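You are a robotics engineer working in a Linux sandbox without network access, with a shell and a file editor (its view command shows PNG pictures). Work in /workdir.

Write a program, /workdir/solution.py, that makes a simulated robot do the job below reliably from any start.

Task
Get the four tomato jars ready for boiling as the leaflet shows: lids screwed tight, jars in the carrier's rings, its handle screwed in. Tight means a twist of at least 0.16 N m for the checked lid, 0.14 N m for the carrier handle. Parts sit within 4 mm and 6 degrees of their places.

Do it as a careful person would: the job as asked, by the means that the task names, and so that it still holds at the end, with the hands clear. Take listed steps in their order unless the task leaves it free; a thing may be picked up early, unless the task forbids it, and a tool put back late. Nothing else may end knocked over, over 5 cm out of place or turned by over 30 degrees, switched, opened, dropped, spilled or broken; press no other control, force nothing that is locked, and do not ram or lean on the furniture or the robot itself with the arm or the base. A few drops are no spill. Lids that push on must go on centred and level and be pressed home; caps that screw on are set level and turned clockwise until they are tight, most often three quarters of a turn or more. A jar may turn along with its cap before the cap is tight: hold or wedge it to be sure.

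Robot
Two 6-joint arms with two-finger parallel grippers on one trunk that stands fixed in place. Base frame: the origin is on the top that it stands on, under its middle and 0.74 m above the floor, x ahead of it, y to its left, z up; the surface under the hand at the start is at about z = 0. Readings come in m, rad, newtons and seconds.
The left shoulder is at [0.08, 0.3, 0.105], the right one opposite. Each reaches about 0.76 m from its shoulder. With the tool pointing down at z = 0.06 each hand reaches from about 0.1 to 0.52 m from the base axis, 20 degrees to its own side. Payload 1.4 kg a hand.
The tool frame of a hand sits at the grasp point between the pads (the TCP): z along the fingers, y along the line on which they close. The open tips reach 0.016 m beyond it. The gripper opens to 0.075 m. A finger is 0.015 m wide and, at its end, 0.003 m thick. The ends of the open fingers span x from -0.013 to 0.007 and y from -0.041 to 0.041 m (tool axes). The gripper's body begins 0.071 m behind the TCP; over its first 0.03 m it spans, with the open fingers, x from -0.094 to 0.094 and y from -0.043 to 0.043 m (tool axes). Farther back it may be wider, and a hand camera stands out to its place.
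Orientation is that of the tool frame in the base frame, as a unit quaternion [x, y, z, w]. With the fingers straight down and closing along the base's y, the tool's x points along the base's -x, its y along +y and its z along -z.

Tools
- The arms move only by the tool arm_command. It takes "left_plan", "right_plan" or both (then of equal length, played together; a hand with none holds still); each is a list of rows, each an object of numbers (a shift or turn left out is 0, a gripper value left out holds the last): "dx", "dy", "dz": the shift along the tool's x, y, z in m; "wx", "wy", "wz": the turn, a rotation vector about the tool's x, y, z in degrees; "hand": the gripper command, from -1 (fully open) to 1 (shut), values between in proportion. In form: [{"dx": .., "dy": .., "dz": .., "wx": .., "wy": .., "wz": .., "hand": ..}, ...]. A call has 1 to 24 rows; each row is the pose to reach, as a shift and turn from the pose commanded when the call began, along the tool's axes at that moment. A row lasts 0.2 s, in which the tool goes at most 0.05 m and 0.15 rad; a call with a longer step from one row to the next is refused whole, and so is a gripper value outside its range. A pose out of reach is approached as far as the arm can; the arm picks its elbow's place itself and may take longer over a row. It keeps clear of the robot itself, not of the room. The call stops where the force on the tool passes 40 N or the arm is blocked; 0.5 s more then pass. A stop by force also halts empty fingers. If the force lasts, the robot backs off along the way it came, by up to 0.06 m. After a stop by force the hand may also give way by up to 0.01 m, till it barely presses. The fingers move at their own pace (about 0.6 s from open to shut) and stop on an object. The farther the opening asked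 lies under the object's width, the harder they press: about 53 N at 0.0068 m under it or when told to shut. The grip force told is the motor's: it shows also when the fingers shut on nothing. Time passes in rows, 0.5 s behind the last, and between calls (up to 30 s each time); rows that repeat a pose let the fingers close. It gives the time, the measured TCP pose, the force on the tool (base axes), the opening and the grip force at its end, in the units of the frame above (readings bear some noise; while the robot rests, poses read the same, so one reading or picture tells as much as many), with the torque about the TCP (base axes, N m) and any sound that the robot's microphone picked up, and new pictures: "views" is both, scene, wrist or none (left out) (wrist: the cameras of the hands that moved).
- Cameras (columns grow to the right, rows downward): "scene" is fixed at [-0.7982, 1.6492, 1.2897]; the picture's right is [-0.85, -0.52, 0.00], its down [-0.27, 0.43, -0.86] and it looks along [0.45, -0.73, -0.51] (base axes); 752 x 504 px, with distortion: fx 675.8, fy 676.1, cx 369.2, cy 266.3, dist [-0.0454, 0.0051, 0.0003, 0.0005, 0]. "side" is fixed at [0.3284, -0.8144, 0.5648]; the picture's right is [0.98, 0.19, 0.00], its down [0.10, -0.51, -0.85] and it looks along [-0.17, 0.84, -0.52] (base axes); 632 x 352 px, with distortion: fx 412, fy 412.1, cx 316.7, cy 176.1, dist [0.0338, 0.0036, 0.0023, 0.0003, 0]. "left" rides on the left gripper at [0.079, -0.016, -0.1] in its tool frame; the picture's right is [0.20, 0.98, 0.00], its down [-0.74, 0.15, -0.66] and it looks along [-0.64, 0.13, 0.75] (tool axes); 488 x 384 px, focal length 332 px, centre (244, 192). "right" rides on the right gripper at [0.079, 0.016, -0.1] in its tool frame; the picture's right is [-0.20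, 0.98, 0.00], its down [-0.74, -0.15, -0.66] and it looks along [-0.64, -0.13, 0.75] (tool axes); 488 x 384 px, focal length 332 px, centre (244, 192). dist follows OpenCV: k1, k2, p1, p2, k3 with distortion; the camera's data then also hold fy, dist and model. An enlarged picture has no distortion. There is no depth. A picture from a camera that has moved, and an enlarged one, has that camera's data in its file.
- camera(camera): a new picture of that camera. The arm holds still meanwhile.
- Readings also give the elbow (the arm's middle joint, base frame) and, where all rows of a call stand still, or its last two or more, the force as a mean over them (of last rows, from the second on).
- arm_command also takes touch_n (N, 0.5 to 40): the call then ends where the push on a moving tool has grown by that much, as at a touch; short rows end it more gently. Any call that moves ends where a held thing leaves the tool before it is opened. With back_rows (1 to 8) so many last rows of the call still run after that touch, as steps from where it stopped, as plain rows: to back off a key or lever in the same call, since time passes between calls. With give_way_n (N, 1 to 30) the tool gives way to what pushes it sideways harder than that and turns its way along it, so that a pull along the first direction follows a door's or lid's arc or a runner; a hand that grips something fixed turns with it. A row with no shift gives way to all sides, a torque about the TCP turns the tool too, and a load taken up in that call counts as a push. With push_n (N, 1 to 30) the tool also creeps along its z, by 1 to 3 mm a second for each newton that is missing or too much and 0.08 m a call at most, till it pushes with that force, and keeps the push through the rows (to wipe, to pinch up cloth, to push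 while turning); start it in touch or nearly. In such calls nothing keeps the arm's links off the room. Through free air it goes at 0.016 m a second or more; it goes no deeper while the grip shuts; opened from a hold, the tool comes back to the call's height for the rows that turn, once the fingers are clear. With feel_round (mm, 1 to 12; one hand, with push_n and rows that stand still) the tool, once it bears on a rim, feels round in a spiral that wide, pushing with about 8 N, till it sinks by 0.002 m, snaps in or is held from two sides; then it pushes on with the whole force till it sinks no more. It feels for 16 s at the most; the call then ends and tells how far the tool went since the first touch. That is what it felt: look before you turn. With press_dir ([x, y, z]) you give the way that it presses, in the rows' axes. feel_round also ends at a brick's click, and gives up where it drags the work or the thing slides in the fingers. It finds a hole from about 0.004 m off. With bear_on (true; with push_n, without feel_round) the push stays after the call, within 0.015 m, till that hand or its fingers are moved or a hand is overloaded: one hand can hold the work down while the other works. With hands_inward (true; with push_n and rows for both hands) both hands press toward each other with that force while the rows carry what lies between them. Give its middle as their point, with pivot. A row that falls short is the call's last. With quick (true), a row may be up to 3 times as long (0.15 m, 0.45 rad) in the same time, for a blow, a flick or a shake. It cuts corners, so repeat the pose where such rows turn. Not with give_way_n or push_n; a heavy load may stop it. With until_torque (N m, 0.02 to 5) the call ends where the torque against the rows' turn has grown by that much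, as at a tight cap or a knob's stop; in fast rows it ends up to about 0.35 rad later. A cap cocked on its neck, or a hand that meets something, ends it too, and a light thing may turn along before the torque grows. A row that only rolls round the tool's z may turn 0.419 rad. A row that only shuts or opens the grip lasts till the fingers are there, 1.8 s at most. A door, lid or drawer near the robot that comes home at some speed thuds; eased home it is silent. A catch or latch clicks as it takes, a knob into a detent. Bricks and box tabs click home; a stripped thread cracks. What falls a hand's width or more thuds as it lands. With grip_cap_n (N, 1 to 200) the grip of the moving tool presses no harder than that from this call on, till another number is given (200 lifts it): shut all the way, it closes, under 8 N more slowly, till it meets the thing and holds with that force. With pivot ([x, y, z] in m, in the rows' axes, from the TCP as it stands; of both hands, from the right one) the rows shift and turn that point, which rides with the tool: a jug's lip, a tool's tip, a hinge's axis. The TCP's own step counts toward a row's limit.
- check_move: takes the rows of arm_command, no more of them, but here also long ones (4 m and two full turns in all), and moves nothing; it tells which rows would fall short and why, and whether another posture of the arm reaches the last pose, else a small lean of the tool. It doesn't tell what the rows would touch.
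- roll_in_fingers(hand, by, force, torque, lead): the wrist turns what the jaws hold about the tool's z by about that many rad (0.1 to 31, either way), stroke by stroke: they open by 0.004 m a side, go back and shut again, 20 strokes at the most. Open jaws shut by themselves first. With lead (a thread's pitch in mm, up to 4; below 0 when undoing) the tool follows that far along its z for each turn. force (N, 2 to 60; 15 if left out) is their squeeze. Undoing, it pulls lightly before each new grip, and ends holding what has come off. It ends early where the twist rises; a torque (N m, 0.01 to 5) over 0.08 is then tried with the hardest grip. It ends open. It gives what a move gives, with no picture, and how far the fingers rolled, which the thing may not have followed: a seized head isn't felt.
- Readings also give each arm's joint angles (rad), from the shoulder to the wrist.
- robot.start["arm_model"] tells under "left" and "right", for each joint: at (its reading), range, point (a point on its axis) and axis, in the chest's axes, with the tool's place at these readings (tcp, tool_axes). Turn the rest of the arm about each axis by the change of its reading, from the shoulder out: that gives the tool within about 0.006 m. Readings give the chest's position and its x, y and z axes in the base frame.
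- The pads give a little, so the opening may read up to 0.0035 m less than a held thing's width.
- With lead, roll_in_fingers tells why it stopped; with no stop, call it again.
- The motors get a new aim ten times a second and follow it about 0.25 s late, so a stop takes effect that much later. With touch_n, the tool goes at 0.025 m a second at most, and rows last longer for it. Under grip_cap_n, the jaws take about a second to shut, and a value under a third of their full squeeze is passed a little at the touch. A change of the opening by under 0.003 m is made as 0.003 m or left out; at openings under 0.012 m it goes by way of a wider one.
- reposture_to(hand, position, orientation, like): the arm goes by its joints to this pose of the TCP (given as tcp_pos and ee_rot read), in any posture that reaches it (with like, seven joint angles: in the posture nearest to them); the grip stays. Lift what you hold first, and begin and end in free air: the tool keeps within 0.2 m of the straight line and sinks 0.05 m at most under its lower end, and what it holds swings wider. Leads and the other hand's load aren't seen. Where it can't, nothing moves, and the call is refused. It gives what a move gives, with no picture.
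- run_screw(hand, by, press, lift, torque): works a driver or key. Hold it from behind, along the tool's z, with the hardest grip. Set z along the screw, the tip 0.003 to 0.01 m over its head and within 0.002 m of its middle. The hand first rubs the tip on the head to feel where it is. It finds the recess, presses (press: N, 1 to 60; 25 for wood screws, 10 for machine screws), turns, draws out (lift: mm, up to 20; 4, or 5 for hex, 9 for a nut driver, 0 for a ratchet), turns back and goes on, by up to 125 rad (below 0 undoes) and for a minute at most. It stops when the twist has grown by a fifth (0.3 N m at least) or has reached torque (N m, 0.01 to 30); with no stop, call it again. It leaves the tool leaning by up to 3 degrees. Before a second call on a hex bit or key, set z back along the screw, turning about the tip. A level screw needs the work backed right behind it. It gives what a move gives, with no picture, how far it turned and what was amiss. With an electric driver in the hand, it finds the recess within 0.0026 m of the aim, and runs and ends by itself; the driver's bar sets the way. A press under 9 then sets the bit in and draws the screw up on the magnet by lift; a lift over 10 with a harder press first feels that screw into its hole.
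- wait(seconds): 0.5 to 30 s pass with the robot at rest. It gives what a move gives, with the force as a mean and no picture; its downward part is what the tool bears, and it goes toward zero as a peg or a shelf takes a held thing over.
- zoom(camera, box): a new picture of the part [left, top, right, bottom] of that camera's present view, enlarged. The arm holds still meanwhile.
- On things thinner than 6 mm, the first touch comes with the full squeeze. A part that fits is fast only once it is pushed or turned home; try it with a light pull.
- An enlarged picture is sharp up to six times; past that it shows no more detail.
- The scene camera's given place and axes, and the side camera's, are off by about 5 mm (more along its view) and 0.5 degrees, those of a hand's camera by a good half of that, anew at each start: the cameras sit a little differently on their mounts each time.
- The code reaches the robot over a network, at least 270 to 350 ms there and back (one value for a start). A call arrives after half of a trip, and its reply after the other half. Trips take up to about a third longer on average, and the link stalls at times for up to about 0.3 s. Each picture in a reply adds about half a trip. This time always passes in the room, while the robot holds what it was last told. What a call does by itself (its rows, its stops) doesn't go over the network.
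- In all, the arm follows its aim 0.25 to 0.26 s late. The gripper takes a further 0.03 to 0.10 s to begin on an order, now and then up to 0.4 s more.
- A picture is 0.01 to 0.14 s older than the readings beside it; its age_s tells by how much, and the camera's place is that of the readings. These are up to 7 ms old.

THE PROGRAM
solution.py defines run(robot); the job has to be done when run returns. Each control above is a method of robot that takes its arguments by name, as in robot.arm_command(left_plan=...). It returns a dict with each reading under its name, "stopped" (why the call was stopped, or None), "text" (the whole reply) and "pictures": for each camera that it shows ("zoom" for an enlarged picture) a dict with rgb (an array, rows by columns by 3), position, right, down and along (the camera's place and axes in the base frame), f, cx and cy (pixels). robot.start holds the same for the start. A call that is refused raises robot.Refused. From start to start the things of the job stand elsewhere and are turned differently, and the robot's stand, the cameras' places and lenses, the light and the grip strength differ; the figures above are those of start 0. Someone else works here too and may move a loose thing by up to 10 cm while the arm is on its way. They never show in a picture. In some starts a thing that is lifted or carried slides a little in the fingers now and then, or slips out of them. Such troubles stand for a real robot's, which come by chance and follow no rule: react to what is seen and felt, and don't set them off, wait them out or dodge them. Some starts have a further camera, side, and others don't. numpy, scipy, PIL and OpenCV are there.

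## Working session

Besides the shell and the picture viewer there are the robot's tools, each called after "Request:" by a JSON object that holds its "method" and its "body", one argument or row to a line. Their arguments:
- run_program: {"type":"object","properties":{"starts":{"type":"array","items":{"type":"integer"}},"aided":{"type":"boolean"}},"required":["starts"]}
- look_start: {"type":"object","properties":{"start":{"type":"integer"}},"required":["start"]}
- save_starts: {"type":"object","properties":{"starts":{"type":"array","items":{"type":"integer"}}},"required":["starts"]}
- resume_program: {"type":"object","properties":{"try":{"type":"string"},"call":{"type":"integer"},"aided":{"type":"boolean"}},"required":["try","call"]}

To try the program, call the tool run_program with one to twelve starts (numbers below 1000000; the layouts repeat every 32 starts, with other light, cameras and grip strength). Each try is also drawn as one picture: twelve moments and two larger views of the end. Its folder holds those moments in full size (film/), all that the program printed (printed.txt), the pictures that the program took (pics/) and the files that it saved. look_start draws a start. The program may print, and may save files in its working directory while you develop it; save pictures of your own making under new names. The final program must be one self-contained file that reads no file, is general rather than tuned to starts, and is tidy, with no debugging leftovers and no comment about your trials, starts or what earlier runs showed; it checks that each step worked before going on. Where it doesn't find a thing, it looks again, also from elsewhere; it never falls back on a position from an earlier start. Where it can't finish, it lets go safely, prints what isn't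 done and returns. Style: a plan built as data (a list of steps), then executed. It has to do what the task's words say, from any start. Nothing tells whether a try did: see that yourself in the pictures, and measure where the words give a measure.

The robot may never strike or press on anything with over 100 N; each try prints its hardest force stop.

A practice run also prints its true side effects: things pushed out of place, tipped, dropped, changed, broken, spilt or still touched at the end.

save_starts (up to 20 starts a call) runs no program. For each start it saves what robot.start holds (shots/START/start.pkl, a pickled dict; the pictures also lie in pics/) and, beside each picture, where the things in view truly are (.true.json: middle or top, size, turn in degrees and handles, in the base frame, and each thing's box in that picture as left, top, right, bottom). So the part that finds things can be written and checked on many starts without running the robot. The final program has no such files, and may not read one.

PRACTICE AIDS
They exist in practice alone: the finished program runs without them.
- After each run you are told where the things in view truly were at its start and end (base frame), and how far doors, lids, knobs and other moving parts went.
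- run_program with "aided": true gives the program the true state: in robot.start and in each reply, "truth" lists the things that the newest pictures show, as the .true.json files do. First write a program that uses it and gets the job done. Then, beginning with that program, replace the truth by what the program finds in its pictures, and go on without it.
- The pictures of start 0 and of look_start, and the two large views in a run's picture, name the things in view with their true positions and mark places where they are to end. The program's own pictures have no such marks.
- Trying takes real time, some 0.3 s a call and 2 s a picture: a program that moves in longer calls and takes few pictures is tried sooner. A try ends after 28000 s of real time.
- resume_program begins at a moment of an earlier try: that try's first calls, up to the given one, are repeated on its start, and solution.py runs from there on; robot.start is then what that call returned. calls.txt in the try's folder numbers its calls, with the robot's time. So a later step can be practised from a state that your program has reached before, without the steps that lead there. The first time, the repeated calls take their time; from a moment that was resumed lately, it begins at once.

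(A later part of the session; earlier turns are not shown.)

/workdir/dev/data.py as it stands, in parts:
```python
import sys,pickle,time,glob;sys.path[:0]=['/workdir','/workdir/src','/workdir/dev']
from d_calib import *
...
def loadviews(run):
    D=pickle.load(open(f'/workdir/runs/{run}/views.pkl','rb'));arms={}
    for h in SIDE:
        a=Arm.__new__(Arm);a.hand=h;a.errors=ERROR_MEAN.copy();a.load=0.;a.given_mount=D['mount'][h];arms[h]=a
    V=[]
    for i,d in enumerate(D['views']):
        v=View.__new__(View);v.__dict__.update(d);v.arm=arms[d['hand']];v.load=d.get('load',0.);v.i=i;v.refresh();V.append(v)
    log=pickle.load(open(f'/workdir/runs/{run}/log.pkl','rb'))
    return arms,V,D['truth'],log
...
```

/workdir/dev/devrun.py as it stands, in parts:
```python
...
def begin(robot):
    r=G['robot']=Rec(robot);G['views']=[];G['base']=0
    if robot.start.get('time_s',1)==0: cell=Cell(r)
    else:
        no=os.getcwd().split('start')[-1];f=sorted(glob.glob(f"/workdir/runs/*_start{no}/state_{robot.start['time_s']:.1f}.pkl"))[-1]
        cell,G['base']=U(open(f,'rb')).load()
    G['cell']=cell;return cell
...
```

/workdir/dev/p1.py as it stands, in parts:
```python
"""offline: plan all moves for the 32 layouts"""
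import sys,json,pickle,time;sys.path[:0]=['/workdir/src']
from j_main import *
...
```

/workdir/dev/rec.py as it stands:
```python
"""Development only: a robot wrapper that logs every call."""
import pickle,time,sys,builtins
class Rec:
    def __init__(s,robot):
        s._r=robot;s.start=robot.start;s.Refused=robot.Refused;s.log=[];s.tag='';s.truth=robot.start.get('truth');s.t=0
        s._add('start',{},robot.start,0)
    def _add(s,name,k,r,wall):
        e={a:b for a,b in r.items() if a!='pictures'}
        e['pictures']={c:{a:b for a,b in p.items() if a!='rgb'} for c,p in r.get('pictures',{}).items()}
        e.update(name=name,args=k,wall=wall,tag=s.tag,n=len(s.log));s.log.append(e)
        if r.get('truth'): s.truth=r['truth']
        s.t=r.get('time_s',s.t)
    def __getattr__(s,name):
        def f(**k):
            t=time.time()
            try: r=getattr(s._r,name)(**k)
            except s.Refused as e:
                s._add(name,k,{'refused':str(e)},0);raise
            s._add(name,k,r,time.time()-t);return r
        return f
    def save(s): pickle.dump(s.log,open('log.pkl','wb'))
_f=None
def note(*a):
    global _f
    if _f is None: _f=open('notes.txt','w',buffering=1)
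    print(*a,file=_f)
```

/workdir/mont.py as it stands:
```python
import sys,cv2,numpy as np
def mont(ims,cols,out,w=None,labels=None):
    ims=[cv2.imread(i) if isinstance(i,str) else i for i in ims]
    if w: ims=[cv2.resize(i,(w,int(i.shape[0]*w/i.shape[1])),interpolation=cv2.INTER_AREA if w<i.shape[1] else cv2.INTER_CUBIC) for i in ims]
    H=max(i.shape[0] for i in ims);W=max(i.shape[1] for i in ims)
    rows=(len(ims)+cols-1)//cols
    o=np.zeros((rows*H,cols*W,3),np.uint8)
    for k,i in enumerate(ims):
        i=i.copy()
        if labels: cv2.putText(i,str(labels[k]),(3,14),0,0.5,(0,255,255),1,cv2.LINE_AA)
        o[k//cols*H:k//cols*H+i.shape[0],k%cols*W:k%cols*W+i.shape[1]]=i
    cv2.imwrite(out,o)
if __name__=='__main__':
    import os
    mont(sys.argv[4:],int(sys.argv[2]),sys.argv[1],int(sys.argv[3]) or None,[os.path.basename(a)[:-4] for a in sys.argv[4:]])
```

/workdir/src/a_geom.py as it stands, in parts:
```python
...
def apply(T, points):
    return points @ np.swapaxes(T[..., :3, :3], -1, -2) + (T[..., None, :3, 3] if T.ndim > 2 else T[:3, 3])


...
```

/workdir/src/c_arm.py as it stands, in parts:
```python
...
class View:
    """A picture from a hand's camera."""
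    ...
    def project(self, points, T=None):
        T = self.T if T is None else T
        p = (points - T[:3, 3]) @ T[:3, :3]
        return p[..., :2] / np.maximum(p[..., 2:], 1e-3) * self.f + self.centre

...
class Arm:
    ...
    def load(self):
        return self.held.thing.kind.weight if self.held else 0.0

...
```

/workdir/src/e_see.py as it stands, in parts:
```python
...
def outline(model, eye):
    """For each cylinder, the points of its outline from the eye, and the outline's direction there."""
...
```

```bash
cd /workdir/dev && cat > dv.py <<'E'
"""views of a dev run"""
import sys,pickle,glob,time;sys.path[:0]=['/workdir','/workdir/src','/workdir/dev']
from j_main import *
from mont import mont
np.set_printoptions(precision=2,suppress=True,linewidth=190)
class A: pass
def views(run):
    out=[]
    for i,d in enumerate(pickle.load(open(glob.glob(f'/workdir/runs/{run}/views.pkl')[0],'rb'))):
        v=View.__new__(View);v.__dict__.update(d);v.i=i;v.rgb=cv2.imdecode(d['jpg'],1);v.free=cv2.imdecode(d['free'],0);v.arm=A();v.arm.white=d['white'];v.arm.hand=d['hand'];out.append(v)
    return out
def over(v,things=(),mask=True):
    im=np.ascontiguousarray(v.rgb[...,::-1]).copy()
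    if mask: cv2.drawContours(im,cv2.findContours(v.free,cv2.RETR_LIST,cv2.CHAIN_APPROX_NONE)[0],-1,(255,200,0),1)
    for t in things:
        for p,_ in outline(t.model,apply(inv(t.T),v.T[:3,3])):
            for u in v.project(apply(t.T,p)): cv2.circle(im,(int(round(u[0])),int(round(u[1]))),1,(0,255,0),-1)
    return im
if __name__=='__main__':
    ims=[];lab=[]
    for a in sys.argv[2:]:
        r,ns=a.split(':');V=views(r.replace('_','_start'))
        for n in eval('np.r_[%s]'%ns.replace('-',':')): ims.append(over(V[n]));lab.append(f'{r} {n}')
    c=int(sys.argv[1]);mont(ims,c,'/workdir/v/a.png',min(488,1500//c),lab)
E
cd ..; grep -B4 -m1 TROUBLE runs/014_start8/notes.txt | cut -c1-170; grep -v "found" runs/014_start14/notes.txt | sed -n 1,28p | cut -c1-170; grep -A9 "v77 base" runs/014_start15/notes.txt | cut -c1-420
```

```text
 345.9 c178 v63 plan jar[252 469  53] t0 h-155 err[-0.5 -0.3  2.2] tt0 ty-118 1.08 left 3 None
 350.3 c180 v64 last look jar[251 469  51] t1 h-145 err[-0.8  0.3  0.3] tt0 ty-118
 358.7 c185 v64 at grip l[249.  468.2  63.9] F[1.4 2.3 0.7] M-0.01 w71.7 g0 off[ 0.5  0.1 -0.3] 0.2deg
 360.5 c186 v64 closed l[249.  468.2  63.8] F[-0.1  0.2 -0.3] M0.03 w54.9 g55
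 365.9 c189 v65 TROUBLE the jar has shifted in the fingers
   0.0 c0 v0 STEP find the carrier and the parts
 179.0 c90 v40 inspect handle[ 375 -325   20] t84 h31 err[ 0.7  0.4 -0.3] tt83 ty-76 2 2 0.43
 189.2 c95 v42 inspect jar[251 135  33] t90 h61 err[-0.6 -2.   4.7] tt90 ty152 2 2 0.52
 195.1 c97 v43 mouth jar[251 135  30] t90 h-119 err[-0.7 -2.4  2.2] tt90 ty152 0.16 0.71
 202.0 c101 v45 inspect jar[260 255  52] t0 h131 err[-0.3 -0.2  1. ] tt0 ty37 2 2 0.67
 208.8 c105 v47 inspect jar[254 371  54] t0 h171 err[-0.7  0.3  2.8] tt0 ty6 2 1 0.38
 217.0 c108 v48 inspect jar[255 371  52] t0 h-136 err[0.1 0.2 1.4] tt0 ty6 3 2 0.52
 217.0 c108 v48 STEP stand jar 1 in its ring
 240.8 c113 v50 inspect jar[252 134  31] t89 h-119 err[-0.2 -2.5  2.5] tt90 ty152 2 2 0.66
 240.8 c113 v50 plan jar[252 134  31] t89 h-119 err[-0.2 -2.5  2.5] tt90 ty152 3.01 right 12 [145 -27  41] [   0    0 1000]
 252.3 c115 v51 last look jar[252 134  27] t93 h-118 err[ 0.1 -3.2 -1.1] tt90 ty152
 260.3 c120 v51 at grip r[247.4 124.   23.3] F[ 0.3 -0.5 -3.5] M0.05 w72.0 g0 off[-0.2 -0.8 -1.1] 0.1deg
 262.0 c121 v51 closed r[247.2 122.9  23.5] F[-1.5 -2.   0.5] M-0.02 w55.4 g56
 270.0 c124 v52 TROUBLE the jar has shifted in the fingers
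 274.2 c127 v53 TROUBLE the jar has shifted in the fingers
 274.2 c127 v53 STEP stand jar 1 in its ring
 287.0 c132 v55 inspect jar[388 233  53] t0 h-173 err[-0.2 -0.6  1.6] tt0 ty113 2 2 0.67
 287.0 c132 v55 plan jar[388 233  53] t0 h-173 err[-0.2 -0.6  1.6] tt0 ty113 0.31 left 1 None
 292.3 c134 v56 last look jar[388 233  53] t1 h-175 err[-0.1 -0.8  1.6] tt0 ty113
 299.6 c138 v56 at grip l[386.1 232.7  66.6] F[-1.3  0.7 -2.8] M-0.01 w72.0 g0 off[ 1.3 -0.1  0.7] 0.5deg
 301.5 c139 v56 closed l[386.2 234.1  67.2] F[ 3.6 -1.5  1.1] M0.01 w55.0 g56
 306.6 c142 v57 in hand jar[377 -16 110] t0 h-153 err[-0.   0.2  0.7] tt1 ty61 [-0.6  0.  -0.   0.  -0.3  0. ]
 309.8 c144 v57 hover l[375.6 -14.5  93.7] F[ 0.5 -1.3 -3.5] M0.03 w55.0 g56 off[0.3 0.3 0. ] 0.1deg
 315.9 c148 v57 down l[375.7 -14.4  65.8] F[-4.6  6.6 -4.3] M-0.02 w55.0 g56 off[0.3 0.4 1.1] 0.3deg
 325.6 c154 v59 inspect jar[376 -14  52] t0 h160 err[0.4 0.6 2.2] tt0 ty61 2 2 0.58
 325.6 c154 v59 confirm jar[376 -14  52] t0 h160 err[0.4 0.6 2.2] tt0 ty61 True [0.5 0.8 2.2]
 325.6 c154 v59 STEP stand jar 2 in its ring
 335.0 c158 v61 inspect jar[259 255  53] t1 h133 err[-1.   0.1  1.9] tt0 ty37 2 2 0.76
 610.5 c312 v77 base jar[249  23  50] t0 h-175 err[ 0.3 -0.1 -0. ] tt0 ty72
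 617.3 c317 v77 hover r[246.   16.3 117.4] F[-1.7 -2.6 -2.5] M0.08 w52.0 g52 off[-0.4 -1.5 -1.2] 0.4deg
 620.2 c319 v77 down r[244.3  15.3 110.9] F[-3.2 -5.3 -1. ] M0.02 w52.0 g52 off[-2.  -2.6  5.3] 0.5deg
 636.8 c320 v77 felt r[241.7  19.  104.3] F[ 0.1 -1.7  1.5] M0.01 w52.2 g52 off[-4.7  1.2 -1.3] 3.5deg the right tool went since the first touch: [-0.0022, 0.0032, -0.006] | stopped in row 3 (right hand): it sank and bears again, or is held from two sides; the commanded pose is now the measured one
 646.1 c326 v79 inspect lid[251  23  90] t1 h48 err[ 1.6 -1.  -0.6] tt0 ty-131 2 2 0.79
 646.1 c326 v79 confirm lid[251  23  90] t1 h48 err[ 1.6 -1.  -0.6] tt0 ty-131 True [ 1.4  0.1 -0.6]
 646.1 c326 v79 STEP screw lid 2 tight
 646.1 c326 v79 strokes left 0 124
 663.4 c334 v79 closed l[249.2  24.7 100.1] F[ 1.9 -3.3  0.9] M0.02 w52.2 g52
 670.5 c336 v79 stroke l[254.6  24.4  97. ] F[-3.9  3.2 10.5] M0.10 w52.2 g51 123 None
```

```bash
cd /workdir; wc -l src/*.py dev/*.py; cat solution.py; cat dev/devrun.py
```

```text
   187 src/a_geom.py
   147 src/b_space.py
   214 src/c_arm.py
   139 src/d_calib.py
   166 src/e_see.py
   198 src/f_find.py
   189 src/g_cell.py
   141 src/h_plan.py
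   210 src/i_skill.py
   183 src/j_main.py
    44 dev/arm0.py
    23 dev/cam0.py
    45 dev/collect.py
    57 dev/collect2.py
    21 dev/data.py
    57 dev/devrun.py
    24 dev/dv.py
    24 dev/e1.py
    34 dev/e2.py
    23 dev/e3.py
    22 dev/e4.py
    77 dev/exp.py
    50 dev/kin.py
    19 dev/kin0.py
    45 dev/p1.py
    13 dev/p2.py
    26 dev/rec.py
    22 dev/t1.py
    12 dev/t10.py
    19 dev/t11.py
    30 dev/t12.py
     8 dev/t13.py
    19 dev/t14.py
    16 dev/t15.py
    33 dev/t16.py
     8 dev/t17.py
     7 dev/t18.py
    43 dev/t19.py
    19 dev/t2.py
    26 dev/t20.py
    27 dev/t21.py
     7 dev/t22.py
     8 dev/t23.py
    19 dev/t24.py
    27 dev/t25.py
     6 dev/t26.py
    11 dev/t27.py
    33 dev/t28.py
    23 dev/t29.py
    45 dev/t3.py
    16 dev/t30.py
    16 dev/t31.py
    11 dev/t32.py
    11 dev/t33.py
    12 dev/t34.py
     8 dev/t35.py
    28 dev/t4.py
    29 dev/t5.py
    20 dev/t6.py
    33 dev/t7.py
    18 dev/t8.py
    31 dev/t9.py
     5 dev/vv.py
  3084 total
import sys
sys.path[:0]=['/workdir/src','/workdir/dev']
from devrun import run
"""Development only: runs the job with logs, and can go on from a saved step."""
import os,sys,pickle,time,traceback,glob,io
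import g_cell,h_plan,i_skill,j_main
from j_main import *
from rec import *
np.set_printoptions(precision=1,suppress=True,linewidth=250)
G={}
NAMES={'JAR':JAR,'LID':LID,'HANDLE':HANDLE}
class P(pickle.Pickler):
    def persistent_id(s,o):
        if isinstance(o,Rec): return 'robot'
        if isinstance(o,Kind): return o.name.upper()
        if isinstance(o,Sighting): return 'none'
class U(pickle.Unpickler):
    def persistent_load(s,k): return G.get('robot') if k=='robot' else NAMES.get(k)
def true_of(t):
    r=G['robot'];c=[x for x in (r.truth or []) if x['name'].split()[-1]==t.kind.name]
    if not c: return ''
    x=min(c,key=lambda x:norm(t.at-x['centre']));return f" err{(t.at-x['centre'])*1e3} tt{x['tilt']} ty{x['yaw']:.0f}"
def fmt(w,prev):
    if isinstance(w,Thing): return f"{w.kind.name}{(w.at*1e3).round().astype(int)} t{np.degrees(angle(w.T[:3,2],Z)):.0f} h{np.degrees(np.arctan2(w.T[1,2],w.T[0,2])):.0f}"+true_of(w)
    if isinstance(w,Arm): return f"{w.hand[0]}{w.T[:3,3]*1e3} F{w.force} M{w.torque[2]:.2f} w{w.width*1e3:.1f} g{w.grip_force:.0f}"
    if isinstance(w,np.ndarray) and w.shape==(4,4) and isinstance(prev,Arm): return f"off{(prev.T-w)[:3,3]*1e3} {np.degrees(norm(untwist(inv(w)@prev.T)[3:])):.1f}deg"
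    if isinstance(w,str) and '\n' in w: return ' | '.join(l for l in w.split('\n') if not l.startswith(('left_','right_','time_s','chest','truth','right joints','left joints')))[:400]
    if isinstance(w,tuple): return ' '.join(str(np.round(np.asarray(x)*1e3).astype(int)) for x in w)
    return str(w)
def trace(*words):
    r=G['robot'];n=G['base']+len(r.log)-1
    note(f"{r.t:6.1f} c{n} v{len(G['views'])}",*[fmt(w,p) for w,p in zip(words,(None,)+words)])
    if words[0] in('STEP','MARK'):
        with open(f'state_{r.t:.1f}.pkl','wb') as f: P(f).dump((G['cell'],n))
        save()
def save():
    G['robot'].save();pickle.dump(G['views'],open('views.pkl','wb'))
for m in (g_cell,h_plan,i_skill,j_main): m.trace=trace
_view=Cell.view
def view(s,arm,*a):
    v=_view(s,arm,*a);G['views'].append(dict(hand=arm.hand,q=v.q,f=v.f,centre=v.centre,width=v.width,load=v.load,T=v.T,tool=v.tool,white=arm.white,n=len(G['robot'].log)-1,truth=G['robot'].truth,free=cv2.imencode('.png',v.free)[1],jpg=cv2.imencode('.jpg',v.rgb,[1,97,cv2.IMWRITE_JPEG_SAMPLING_FACTOR,cv2.IMWRITE_JPEG_SAMPLING_FACTOR_444])[1]));return v
Cell.view=view
def begin(robot):
    r=G['robot']=Rec(robot);G['views']=[];G['base']=0
    if robot.start.get('time_s',1)==0: cell=Cell(r)
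    else:
        no=os.getcwd().split('start')[-1];f=sorted(glob.glob(f"/workdir/runs/*_start{no}/state_{robot.start['time_s']:.1f}.pkl"))[-1]
        cell,G['base']=U(open(f,'rb')).load()
    G['cell']=cell;return cell
def runner(job):
    def run(robot):
        cell=begin(robot)
        try: job(cell)
        except Exception: print(traceback.format_exc()[-600:]);note(traceback.format_exc())
        save();print('t %.0f cpu %.0f'%(G['robot'].t,time.process_time()))
    return run
@runner
def run(cell):
    remaining=carry_out(cell,make_plan());trace('MARK');clear_hands(cell)
    print("Not done from: "+remaining[0].name if remaining else "All done.")
```

```bash
cd /workdir; cat src/a_geom.py src/b_space.py src/c_arm.py
```

```text
import copy
import itertools

import cv2
import numpy as np
from scipy import ndimage
from scipy.optimize import least_squares
from scipy.spatial import cKDTree
from scipy.spatial.transform import Rotation

# ---------------------------------------------------------------------------
# The parts (m)
# ---------------------------------------------------------------------------

JAR_R, JAR_H = 0.028, 0.082
LID_R, LID_H = 0.027, 0.012
HANDLE_L, KNOB_R, KNOB_L, SOCKET_R, SOCKET_L, ROD_R = 0.138, 0.016, 0.028, 0.013, 0.018, 0.005
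PLATE_R, PLATE_H, RING_R, RING_TOP = 0.092, 0.009, 0.033, 0.031
BOARD_H, BOARD_HALF, PEG_AT = 0.010, np.array([0.13, 0.10]), 0.086
TRIVET_H, TRIVET_HALF = 0.022, 0.083
RINGS = 0.0403 * np.array([[1, 1, 0], [-1, 1, 0], [-1, -1, 0], [1, -1, 0]])
HOLES = np.array([ring + [r * np.cos(a), r * np.sin(a), PLATE_H] for ring in RINGS
                  for r, a in [(0, 0)] + [(0.017, k * np.pi / 3) for k in range(6)]])

# ---------------------------------------------------------------------------
# Poses: 4 x 4 matrices, singly or in stacks
# ---------------------------------------------------------------------------

X, Y, Z = np.eye(3)
inv = np.linalg.inv
rad = np.radians
CIRCLE = np.array([[np.cos(a), np.sin(a), 0] for a in np.arange(48) * np.pi / 24])


def norm(v):
    return np.linalg.norm(v, axis=-1)


def unit(v):
    return v / np.maximum(norm(v), 1e-12)[..., None]


def angle(a, b):
    return np.arccos(np.clip((unit(a) * unit(b)).sum(-1), -1, 1))


def rot(axis, a):
    """Rotation matrices about the coordinate axis 0, 1 or 2."""
    a = np.asarray(a, float)
    i, j = (axis + 1) % 3, (axis + 2) % 3
    R = np.zeros(a.shape + (3, 3))
    R[..., axis, axis] = 1
    R[..., i, i] = R[..., j, j] = np.cos(a)
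    R[..., j, i] = np.sin(a)
    R[..., i, j] = -R[..., j, i]
    return R


def pose(p=(0, 0, 0), R=np.eye(3)):
    p, R = np.asarray(p, float), np.asarray(R, float)
    T = np.zeros(np.broadcast_shapes(p.shape[:-1], R.shape[:-2]) + (4, 4))
    T[..., :3, :3], T[..., :3, 3], T[..., 3, 3] = R, p, 1
    return T


def turn(axis, a):
    return pose(R=rot(axis, a))


def twist(x):
    """The pose with shift x[:3] and rotation vector x[3:]."""
    return pose(x[..., :3], Rotation.from_rotvec(x[..., 3:]).as_matrix())


def untwist(T):
    return np.concatenate([T[..., :3, 3], Rotation.from_matrix(T[..., :3, :3]).as_rotvec()], -1)


def apply(T, points):
    return points @ np.swapaxes(T[..., :3, :3], -1, -2) + (T[..., None, :3, 3] if T.ndim > 2 else T[:3, 3])


def frame(p, axis):
    """A pose at p with its z along the axis and its y level."""
    z = unit(np.asarray(axis, float))
    y = unit(np.cross(Z, z)) if abs(z[2]) < 0.999999 else Y
    return pose(p, np.column_stack([np.cross(y, z), y, z]))


def raised(T, by):
    return pose(by * Z) @ T


def backed(T, by):
    return T @ pose(-by * Z)


def between(A, B, step, step_turn=0.1):
    """Poses on the straight way from A (left out) to B."""
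    d = untwist(inv(A) @ B)
    n = int(max(1, np.ceil(norm(d[:3]) / step - 1e-6), np.ceil(norm(d[3:]) / step_turn - 1e-6)))
    return A @ twist(np.arange(1, n + 1)[:, None] / n * d)


def grid(*axes):
    """All combinations of the given values, one array for each axis."""
    return [a.ravel() for a in np.meshgrid(*axes, indexing="ij")]


# ---------------------------------------------------------------------------
# Arm kinematics
# ---------------------------------------------------------------------------

SIDE = {"left": 1.0, "right": -1.0}
OTHER = {"left": "right", "right": "left"}
Q_MIN = np.array([-2.583, -1.536, 0.035, -1.536, 0.035, -2.059])
Q_MAX = np.array([3.019, 2.059, 3.054, 1.536, 3.107, 2.059])
UPPER_ARM, FOREARM, WRIST = 0.264, np.array([-0.06, 0, 0.245]), 0.074
WRIST_TO_TCP = np.array([0.044, 0, 0.1662])
OPENING, TIP = 0.075, 0.016


def foot(hand):
    return np.array([0.06, SIDE[hand] * 0.3, 0.105])


def links(hand, q):
    """Places of shoulder, elbow, both wrist joints and TCP, and the six links' axes."""
    s, q = SIDE[hand], np.asarray(q, float)
    R = [rot(2, -s * q[..., 0])]
    for axis, a in [(1, q[..., 1]), (1, q[..., 2]), (1, q[..., 3]),
                    (0, s * (np.pi / 2 - q[..., 4])), (2, -s * q[..., 5])]:
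        R.append(R[-1] @ rot(axis, a))
    P = [foot(hand) + R[0] @ (0.02 * X)]
    for k, arm in [(1, UPPER_ARM * Z), (2, FOREARM), (3, WRIST * Z), (5, WRIST_TO_TCP)]:
        P.append(P[-1] + R[k] @ arm)
    return P, R


def forward(hand, q):
    P, R = links(hand, q)
    return pose(P[-1], R[-1])


def inverse(hand, T):
    """Joint angles for tool poses, and how far each stays from a limit (below 0: out of reach)."""
    s, R = SIDE[hand], T[..., :3, :3]
    w = T[..., :3, 3] - R @ WRIST_TO_TCP - foot(hand)
    swing, out = np.arctan2(w[..., 1], w[..., 0]), norm(w[..., :2])
    R = rot(2, -swing) @ R
    pitch = np.arctan2(R[..., 0, 2], R[..., 2, 2])
    yaw = -np.arcsin(np.clip(R[..., 1, 2], -1, 1))
    R = rot(0, -yaw) @ rot(1, -pitch) @ R
    roll = np.arctan2(R[..., 1, 0], R[..., 0, 0])
    r, h = out - 0.02 - WRIST * np.sin(pitch), w[..., 2] - WRIST * np.cos(pitch)
    a, b = UPPER_ARM, norm(FOREARM)
    bend = np.arccos(np.clip((r * r + h * h - a * a - b * b) / (2 * a * b), -1, 1))
    shoulder = np.arctan2(r, h) - np.arctan2(b * np.sin(bend), a + b * np.cos(bend))
    elbow = bend - np.arctan2(FOREARM[0], FOREARM[2])
    wrist = (pitch - shoulder - elbow + np.pi) % (2 * np.pi) - np.pi
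    q = np.stack([-s * swing, shoulder, elbow, wrist, np.pi / 2 - s * yaw, -s * roll], -1)
    slack = np.minimum(q - Q_MIN, Q_MAX - q).min(-1)
    return q, np.minimum.reduce([slack, bend - 0.25, 4 * (out - 0.06), 1.3 - np.abs(yaw)])


def jacobian(hand, q):
    """How the tool shifts and turns with each joint, and the TCP."""
    P, R = links(hand, q)
    s = SIDE[hand]
    axes = np.stack([-s * R[0][..., 2], R[1][..., 1], R[2][..., 1], R[3][..., 1], -s * R[4][..., 0], -s * R[5][..., 2]], -2)
    levers = P[4][..., None, :] - np.stack([P[0] - 0.02 * R[0][..., 0], P[0], P[1], P[2], P[3], P[3]], -2)
    return np.swapaxes(np.concatenate([np.cross(axes, levers), axes], -1), -1, -2), P[4]


def gravity_torque(hand, q, load=0.0):
    """Rough torques (N m) that the arm's weight and a load (kg) put on the joints."""
    P, R = links(hand, q)
    s = SIDE[hand]
    masses = [(1, 1.0, (P[0] + P[1]) / 2), (2, 0.9, (P[1] + P[2]) / 2), (3, 0.45, (P[2] + P[3]) / 2),
              (5, 0.7, P[3] + R[5] @ [0.005, 0, 0.07]), (5, load, P[4])]
    joints = [(1, P[0], R[1][..., 1]), (2, P[1], R[2][..., 1]), (3, P[2], R[3][..., 1]),
              (4, P[3], -s * R[4][..., 0]), (5, P[3], -s * R[5][..., 2])]
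    torque = np.zeros(np.shape(q))
    for j, at, axis in joints:
        moment = sum(m * (c - at) for k, m, c in masses if k >= j)
        torque[..., j] = 9.81 * (moment[..., 0] * axis[..., 1] - moment[..., 1] * axis[..., 0])
    return torque
from a_geom import *  # DEV
# ---------------------------------------------------------------------------
# Free space: the robot as spheres, the things round it as distance functions
# ---------------------------------------------------------------------------

FINGER = np.array([(x, z, r) for z, r, xs in [
    (0.014, 0.002, (0.005, -0.003, -0.011)),
    (0.002, 0.003, (0.004, -0.009, -0.022)),
    (-0.012, 0.0045, (0.003, -0.016, -0.035)),
    (-0.028, 0.0065, (0.001, -0.015, -0.032, -0.050)),
    (-0.045, 0.009, (-0.001, -0.022, -0.045, -0.066)),
    (-0.060, 0.012, (-0.003, -0.024, -0.045, -0.066, -0.085))] for x in xs])
PALM = np.array([(x, y, -0.081, 0.017) for x in (-0.08, -0.056, -0.032, -0.008) for y in (-0.032, 0, 0.032)]
                + [(-0.044, 0, z, 0.032) for z in (-0.11, -0.14, -0.17)]
                + [(-0.083, 0, -0.1, 0.019), (0.087, -0.017, -0.109, 0.019), (0.06, -0.013, -0.114, 0.008),
                   (0.035, -0.01, -0.117, 0.008), (0.01, -0.007, -0.12, 0.008)])
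NOTHING = np.zeros((0, 4))


def hand_spheres(hand, width):
    """Rows of x, y, z and radius in the tool frame; the fingers come first."""
    x, z, r = FINGER.T
    fingers = [np.column_stack([x, s * (width / 2 + r), z, r]) for s in (1, -1)]
    return np.vstack(fingers + [PALM * [1, SIDE[hand], 1, 1]])


def arm_spheres(hand, q):
    """Centres and radii for wrist, forearm and upper arm."""
    P, R = links(hand, q)
    parts = [(P[3] + R[3] @ [-0.055, 0, 0], 0.044), (P[2] + R[3] @ [0, 0.015, 0], 0.042),
             (P[2] + R[3] @ [0, -0.015, 0], 0.042), (P[1] + R[2] @ [-0.03, 0, 0.02], 0.05)]
    parts += [(P[1] + R[2] @ [-0.06, 0, z], 0.036) for z in (0.06, 0.11, 0.16, 0.2)]
    parts += [(P[0] + R[1] @ (z * Z), 0.04) for z in (0.06, 0.11, 0.16, 0.21)] + [(P[1], 0.05)]
    return np.stack([c for c, _ in parts], -2), np.array([r for _, r in parts])


def cylinder(T, radius, low, high):
    """Distance to a cylinder along the z of T, from low to high."""
    def distance(points):
        p = (points - T[:3, 3]) @ T[:3, :3]
        a = np.hypot(p[..., 0], p[..., 1]) - radius
        b = np.abs(p[..., 2] - (low + high) / 2) - (high - low) / 2
        return np.hypot(np.maximum(a, 0), np.maximum(b, 0)) + np.minimum(np.maximum(a, b), 0)
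    return distance


def box(T, low, high):
    low, high = np.array(low), np.array(high)

    def distance(points):
        d = np.abs((points - T[:3, 3]) @ T[:3, :3] - (low + high) / 2) - (high - low) / 2
        return norm(np.maximum(d, 0)) + np.minimum(d.max(-1), 0)
    return distance


def balls(centres, radii):
    trees = [(cKDTree(centres[np.ceil(radii / 0.017) == k]), radii[np.ceil(radii / 0.017) == k].max())
             for k in np.unique(np.ceil(radii / 0.017))]
    return lambda points: np.minimum.reduce(
        [np.minimum(tree.query(points, distance_upper_bound=0.13)[0] - r, 0.09) for tree, r in trees])


def level(height):
    return lambda points: points[..., 2] - height


def with_margin(shape, margin):
    return lambda points: shape(points) - margin


MAST = [cylinder(pose(), 0.052, 0, 0.09), cylinder(frame(0.06 * Z, [-0.28, 0, 1]), 0.04, 0, 1.0)]


class Space:
    """Where one arm may be, with a given opening and load, among given shapes."""

    def __init__(self, arm, shapes, width=OPENING, load=NOTHING):
        self.arm, self.hand, self.shapes = arm, arm.hand, shapes
        hand = hand_spheres(arm.hand, width)
        hand[2 * len(FINGER):, 3] += 0.004
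        self.tool = np.vstack([hand, load])

    def clearance(self, q):
        """The least distance to the shapes and to the arm's own foot and upper arm."""
        q = np.atleast_2d(q)
        if len(q) > 1500:
            return np.concatenate([self.clearance(part) for part in np.array_split(q, len(q) // 1000 + 1)])
        P, R = links(self.hand, q)
        arm, arm_radii = arm_spheres(self.hand, q)
        centres = np.concatenate([apply(pose(P[4], R[5]), self.tool[:, :3]), arm], 1)
        radii = np.r_[self.tool[:, 3], arm_radii + 0.004]
        least = np.minimum.reduce([(shape(centres) - radii).min(-1) for shape in self.shapes])
        n = len(self.tool) + 3
        p = (centres[:, :n] - P[0][:, None]) @ R[0]
        base = cylinder(pose([-0.02, 0, -0.105]), 0.037, 0, 0.07)(p)
        shoulder = cylinder(turn(0, np.pi / 2), 0.036, -0.042, 0.042)(p)
        upper = cylinder(pose(), 0.034, 0, UPPER_ARM)((centres[:, :n] - P[0][:, None]) @ R[1])
        return np.minimum(least, (np.minimum.reduce([base, shoulder, upper]) - radii[:n]).min(-1) - 0.003)

    def rate(self, T, slack=0.03):
        """Joint angles and clearance for a stack of tool poses; -1 where out of reach."""
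        q, spare = self.arm.reach(T)
        clear = np.full(len(T), -1.0)
        if (spare > slack).any():
            clear[spare > slack] = self.clearance(q[spare > slack])
        return q, clear

    def route(self, start, goal, margin=0.02, upright=None):
        """Corners of a way in joint space that keeps the margin, less only close to its ends.

        With upright (a direction in the tool frame) ways that tip it least are preferred."""
        ends = np.array([start, goal])
        tight = np.minimum(self.clearance(ends) - 0.003, margin)
        reach = np.array([0.4, 0.4, 0.35, 0.25, 0.2, 0.1])

        def free(a, b):
            n = int(np.abs(b - a) @ reach / 0.015) + 2
            q = a + (b - a) * np.linspace(0, 1, n)[:, None]
            need = np.minimum(margin, (tight + 0.1 * np.abs(q[:, None] - ends) @ reach).min(1))
            again, spare = self.arm.reach(forward(self.hand, q))
            usable = (np.abs(again - q).max(1) < 1e-3) & (spare > min(spare[0], spare[-1], 0.02) - 0.01)
            return usable.all() and (self.clearance(q[::4]) >= need[::4]).all() and (self.clearance(q) >= need).all()

        def cost(way):
            way = np.array(way)
            length = (np.abs(np.diff(way, axis=0)) @ reach).sum()
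            if upright is None:
                return length
            return length + 0.3 * angle(forward(self.hand, way)[:, :3, :3] @ upright, Z).max()

        if free(start, goal):
            return [start, goal]
        rng = np.random.default_rng(0)

        def drawn_up(q, by):
            return np.clip(q + by * np.array([0, -1, 0.2, 0.3, 0, 0]), Q_MIN + 0.05, Q_MAX - 0.04)
        for spread in (0.15, 0.3, 0.5, 0.8):
            ways = []
            for k in range(60):
                shares = [rng.uniform(0.2, 0.8)] if k % 2 else [rng.uniform(0, 0.2), rng.uniform(0.8, 1)]
                vias = [drawn_up(start + (goal - start) * u + rng.normal(0, spread * 0.6, 6), rng.uniform(0, 1.5 * spread))
                        for u in shares]
                ways.append([start] + vias + [goal])
            for way in sorted(ways, key=cost):
                if self.clearance(np.array(way[1:-1])).min() > tight.min() and all(map(free, way, way[1:])):
                    return way
        return None
from b_space import *  # DEV
# ---------------------------------------------------------------------------
# An arm with its camera. Poses are true ones; the arm's errors are taken out here.
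# ---------------------------------------------------------------------------

# Joint offsets (6), joint give for each N m (6), camera mount (6), shift and turn of the work space (6).
ERROR_MEAN = np.r_[np.zeros(6), rad([0, 0.06, 0.13, 0.45, 1.0, 0.8]), np.zeros(12)]
ERROR_SPREAD = np.r_[rad([0.5, 0.5, 0.5, 4, 2, 2.5]), rad([1e-3, 0.04, 0.07, 0.2, 0.3, 0.3]),
                     0.003, 0.003, 0.003, rad([0.3, 0.3, 0.3]), 0.02, 0.007, 0.004, rad([0.4, 1.0, 0.4])]
HOME = np.array([0, 0.433, 1.27, 1.44, 1.566, 0])


class Trouble(Exception):
    """A step did not work out."""


def camera_pose(picture):
    axes = np.column_stack([picture["right"], picture["down"], picture["along"]])
    return pose(picture["position"], Rotation.from_matrix(axes).as_matrix())


class View:
    """A picture from a hand's camera."""

    def __init__(self, arm, picture):
        self.arm, self.load, self.width = arm, arm.load, arm.width
        self.rgb, self.f = picture["rgb"], picture["f"]
        self.free = None
        self.centre = np.array([picture["cx"], picture["cy"]]) - 0.5
        self.q = inverse(arm.hand, camera_pose(picture) @ inv(arm.given_mount))[0]
        self.refresh()

    def refresh(self):
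        self.tool = self.arm.true_pose(self.q, self.load)
        self.T = self.tool @ self.arm.mount

    def project(self, points, T=None):
        T = self.T if T is None else T
        p = (points - T[:3, 3]) @ T[:3, :3]
        return p[..., :2] / np.maximum(p[..., 2:], 1e-3) * self.f + self.centre

    def rays(self, pixels):
        p = (np.asarray(pixels, float) - self.centre) / self.f
        return unit(np.concatenate([p, np.ones(p.shape[:-1] + (1,))], -1) @ self.T[:3, :3].T)

    def on_level(self, pixels, height):
        rays = self.rays(pixels)
        return self.T[:3, 3] + rays * (height - self.T[2, 3]) / np.minimum(rays[..., 2:], -1e-3)

    def open_area(self):
        """The pixels that the hand itself leaves free."""
        hidden = np.zeros(self.rgb.shape[:2], np.uint8)
        n = len(FINGER)
        for part in np.split(hand_spheres(self.arm.hand, self.width)[:2 * n + 12], [n, 2 * n]):
            hull = np.vstack([part[:, :3] + (part[:, 3:] + 0.001) * d for d in np.r_[np.eye(3), -np.eye(3)]])
            hull = hull[apply(inv(self.arm.mount), hull)[:, 2] > 0.01]
            pixels = self.project(hull, self.arm.mount).astype(np.int32)
            cv2.fillConvexPoly(hidden, cv2.convexHull(pixels), 1)
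        return hidden == 0

    def hide(self, spheres):
        """Mark what is left free by the hand and by these spheres (rows of x, y, z, radius)."""
        self.free = self.open_area().astype(np.uint8) * 255
        for *centre, radius in spheres:
            way = np.array(centre) - self.T[:3, 3]
            if angle(way, self.T[:3, 2]) + np.arcsin(min(radius / norm(way), 1)) < 1.45:
                rim = apply(frame(centre, way), radius * CIRCLE[::4] / np.sqrt(1 - (radius / norm(way)) ** 2))
                cv2.fillConvexPoly(self.free, self.project(rim).astype(np.int32), 0)


class Arm:
    def __init__(self, robot, hand):
        self.robot, self.hand = robot, hand
        self.errors = ERROR_MEAN.copy()
        self.held, self.white = None, np.ones(3)
        self.take_readings(robot.start)
        self.aim = self.read
        self.trim = np.zeros(6)
        self.lens = robot.start["pictures"][hand]
        self.given_mount = inv(self.read) @ camera_pose(self.lens)

    def take_readings(self, reply):
        def get(name):
            return np.array(reply[f"{self.hand}_{name}"])
        self.read = pose(get("tcp_pos"), Rotation.from_quat(get("ee_rot")).as_matrix())
        self.force, self.torque = get("force"), get("torque")
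        self.width, self.grip_force = float(get("width")), float(get("grip_force"))

    def joint_error(self, q, load, errors):
        J, tcp = jacobian(self.hand, q)
        drift = np.concatenate([errors[18:21] + np.cross(errors[21:], tcp - [0.4, 0.3 * SIDE[self.hand], 0.13]),
                                np.broadcast_to(errors[21:], tcp.shape)], -1)
        Jt = np.swapaxes(J, -1, -2)
        dq = (Jt @ np.linalg.solve(J @ Jt + 1e-5 * np.eye(6), drift[..., None]))[..., 0]
        dq = dq * 0.15 / np.maximum(np.abs(dq).max(-1, keepdims=True), 0.15)
        return errors[:6] + errors[6:12] * gravity_torque(self.hand, q, load) + dq

    def true_pose(self, q, load, errors=None):
        return forward(self.hand, q + self.joint_error(q, load, self.errors if errors is None else errors))

    @property
    def load(self):
        return self.held.thing.kind.weight if self.held else 0.0

    @property
    def mount(self):
        return self.given_mount @ twist(self.errors[12:18])

    @property
    def T(self):
        return self.true_pose(inverse(self.hand, self.read)[0], self.load)

    @property
    def q(self):
        return inverse(self.hand, self.T)[0]

    def read_joints(self, q, rounds=5):
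        """What the joints read when they truly are at q."""
        read = q
        for _ in range(rounds):
            read = q - self.joint_error(read, self.load, self.errors)
        return read

    def reach(self, T):
        """True joint angles for tool poses, and how far they and their readings stay from a limit."""
        q, slack = inverse(self.hand, T)
        near = slack > 0
        if near.any():
            read = self.read_joints(q[near], 2)
            slack[near] = np.minimum(slack[near], np.minimum(read - Q_MIN, Q_MAX - read).min(-1))
        return q, slack

    def send(self, aims, grip=None, **options):
        """Play rows to the given motor aims; returns why they were stopped, or None."""
        for first in range(0, len(aims), 24):
            part = aims[first:first + 24]
            steps = untwist(inv(self.aim) @ part) * np.r_[np.ones(3), np.full(3, np.degrees(1))]
            rows = [dict(zip(("dx", "dy", "dz", "wx", "wy", "wz"), map(float, step))) for step in steps]
            if grip is not None:
                rows[0]["hand"] = float(grip)
            try:
                self.reply = self.robot.arm_command(**{self.hand + "_plan": rows}, **options)
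            except self.robot.Refused as refusal:
                raise Trouble(f"a move was refused: {refusal}")
            self.take_readings(self.reply)
            self.aim = part[-1]
            if self.reply["stopped"] or "push_n" in options:
                self.aim, self.trim = self.read, np.zeros(6)
            if self.held and self.width < self.held.grip.width - 0.006:
                name, self.held = self.held.thing.kind.name, None
                raise Trouble(f"the {name} slipped out of the fingers")
            if self.reply["stopped"]:
                return self.reply["stopped"]
        return None

    def play(self, poses, **options):
        """Go through true poses, one a row."""
        aims = forward(self.hand, np.clip(self.read_joints(inverse(self.hand, poses)[0]) + self.trim, Q_MIN, Q_MAX))
        return self.send(np.concatenate([between(self.aim, aims[0], 0.048, 0.145), aims[1:]]), **options)

    def glide(self, T, step=0.02, **options):
        return self.play(between(self.T, T, step), **options)

    def follow(self, way, step=0.04, grip=None):
        """Go along the corners of a way in joint space, starting and ending gently."""
        q = np.vstack([np.linspace(a, b, 40) for a, b in zip(way, way[1:])])
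        moves = untwist(inv(forward(self.hand, q[:-1])) @ forward(self.hand, q[1:]))
        rows = np.maximum.reduce([norm(moves[:, :3]) / step, norm(moves[:, 3:]) / 0.135,
                                  np.abs(np.diff(q, axis=0)).max(1) / 0.2])
        along = np.r_[0, np.cumsum(rows)]
        marks = np.r_[np.linspace(0.5, along[-1] - 0.4, int(np.ceil(along[-1])) + 1) if along[-1] > 1 else [], along[-1]]
        poses = forward(self.hand, np.column_stack([np.interp(marks, along, column) for column in q.T]))
        self.trim = np.zeros(6)
        stopped = self.play(poses, grip=grip)
        if stopped:
            raise Trouble(f"the {self.hand} arm was stopped on its way: {stopped}")
        self.aim = self.aim @ twist(0.4 * untwist(inv(self.aim) @ self.read))

    def settle(self, T, within=0.0008, tries=3):
        """Make up for sag and friction until the readings say that the tool is at T."""
        for _ in range(tries):
            off = untwist(inv(self.T) @ T)
            if norm(off[:3]) < within and norm(off[3:]) < 12 * within:
                return
            now = inverse(self.hand, self.read)[0]
            self.trim = np.clip(inverse(self.hand, self.aim)[0] - now, -0.1, 0.1)
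            if self.play(T[None]):
                raise Trouble(f"the {self.hand} arm met something")

    def feel_toward(self, T, touch=8):
        """Go slowly to T; tells whether something was met. A stop counts when it comes twice at one place."""
        for k in range(5):
            before = self.T
            if not self.glide(T, 0.005, touch_n=touch):
                return False
            if k and norm((self.T - before)[:3, 3]) < 0.004:
                break
        return True

    def set_grip(self, width, **options):
        self.send(self.aim[None], grip=1 - 2 * width / OPENING, **options)

    def look(self, at=None, radius=0.0):
        """A picture; enlarged round a point if one is given."""
        if at is not None:
            p = apply(inv(self.T @ self.mount), at)
            full = self.lens
            size = np.array(full["rgb"].shape[1::-1])
            half = size / 2 * max(2 * radius * full["f"] / p[2] / size[1], 1 / 5)
            if p[2] > 0 and half[0] < 0.45 * size[0]:
                mid = np.clip(p[:2] / p[2] * full["f"] + [full["cx"], full["cy"]], half, size - half)
                corners = [int(v) for v in np.r_[mid - half, mid + half]]
                return View(self, self.robot.zoom(camera=self.hand, box=corners)["pictures"]["zoom"])
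        return View(self, self.robot.camera(camera=self.hand)["pictures"][self.hand])
```

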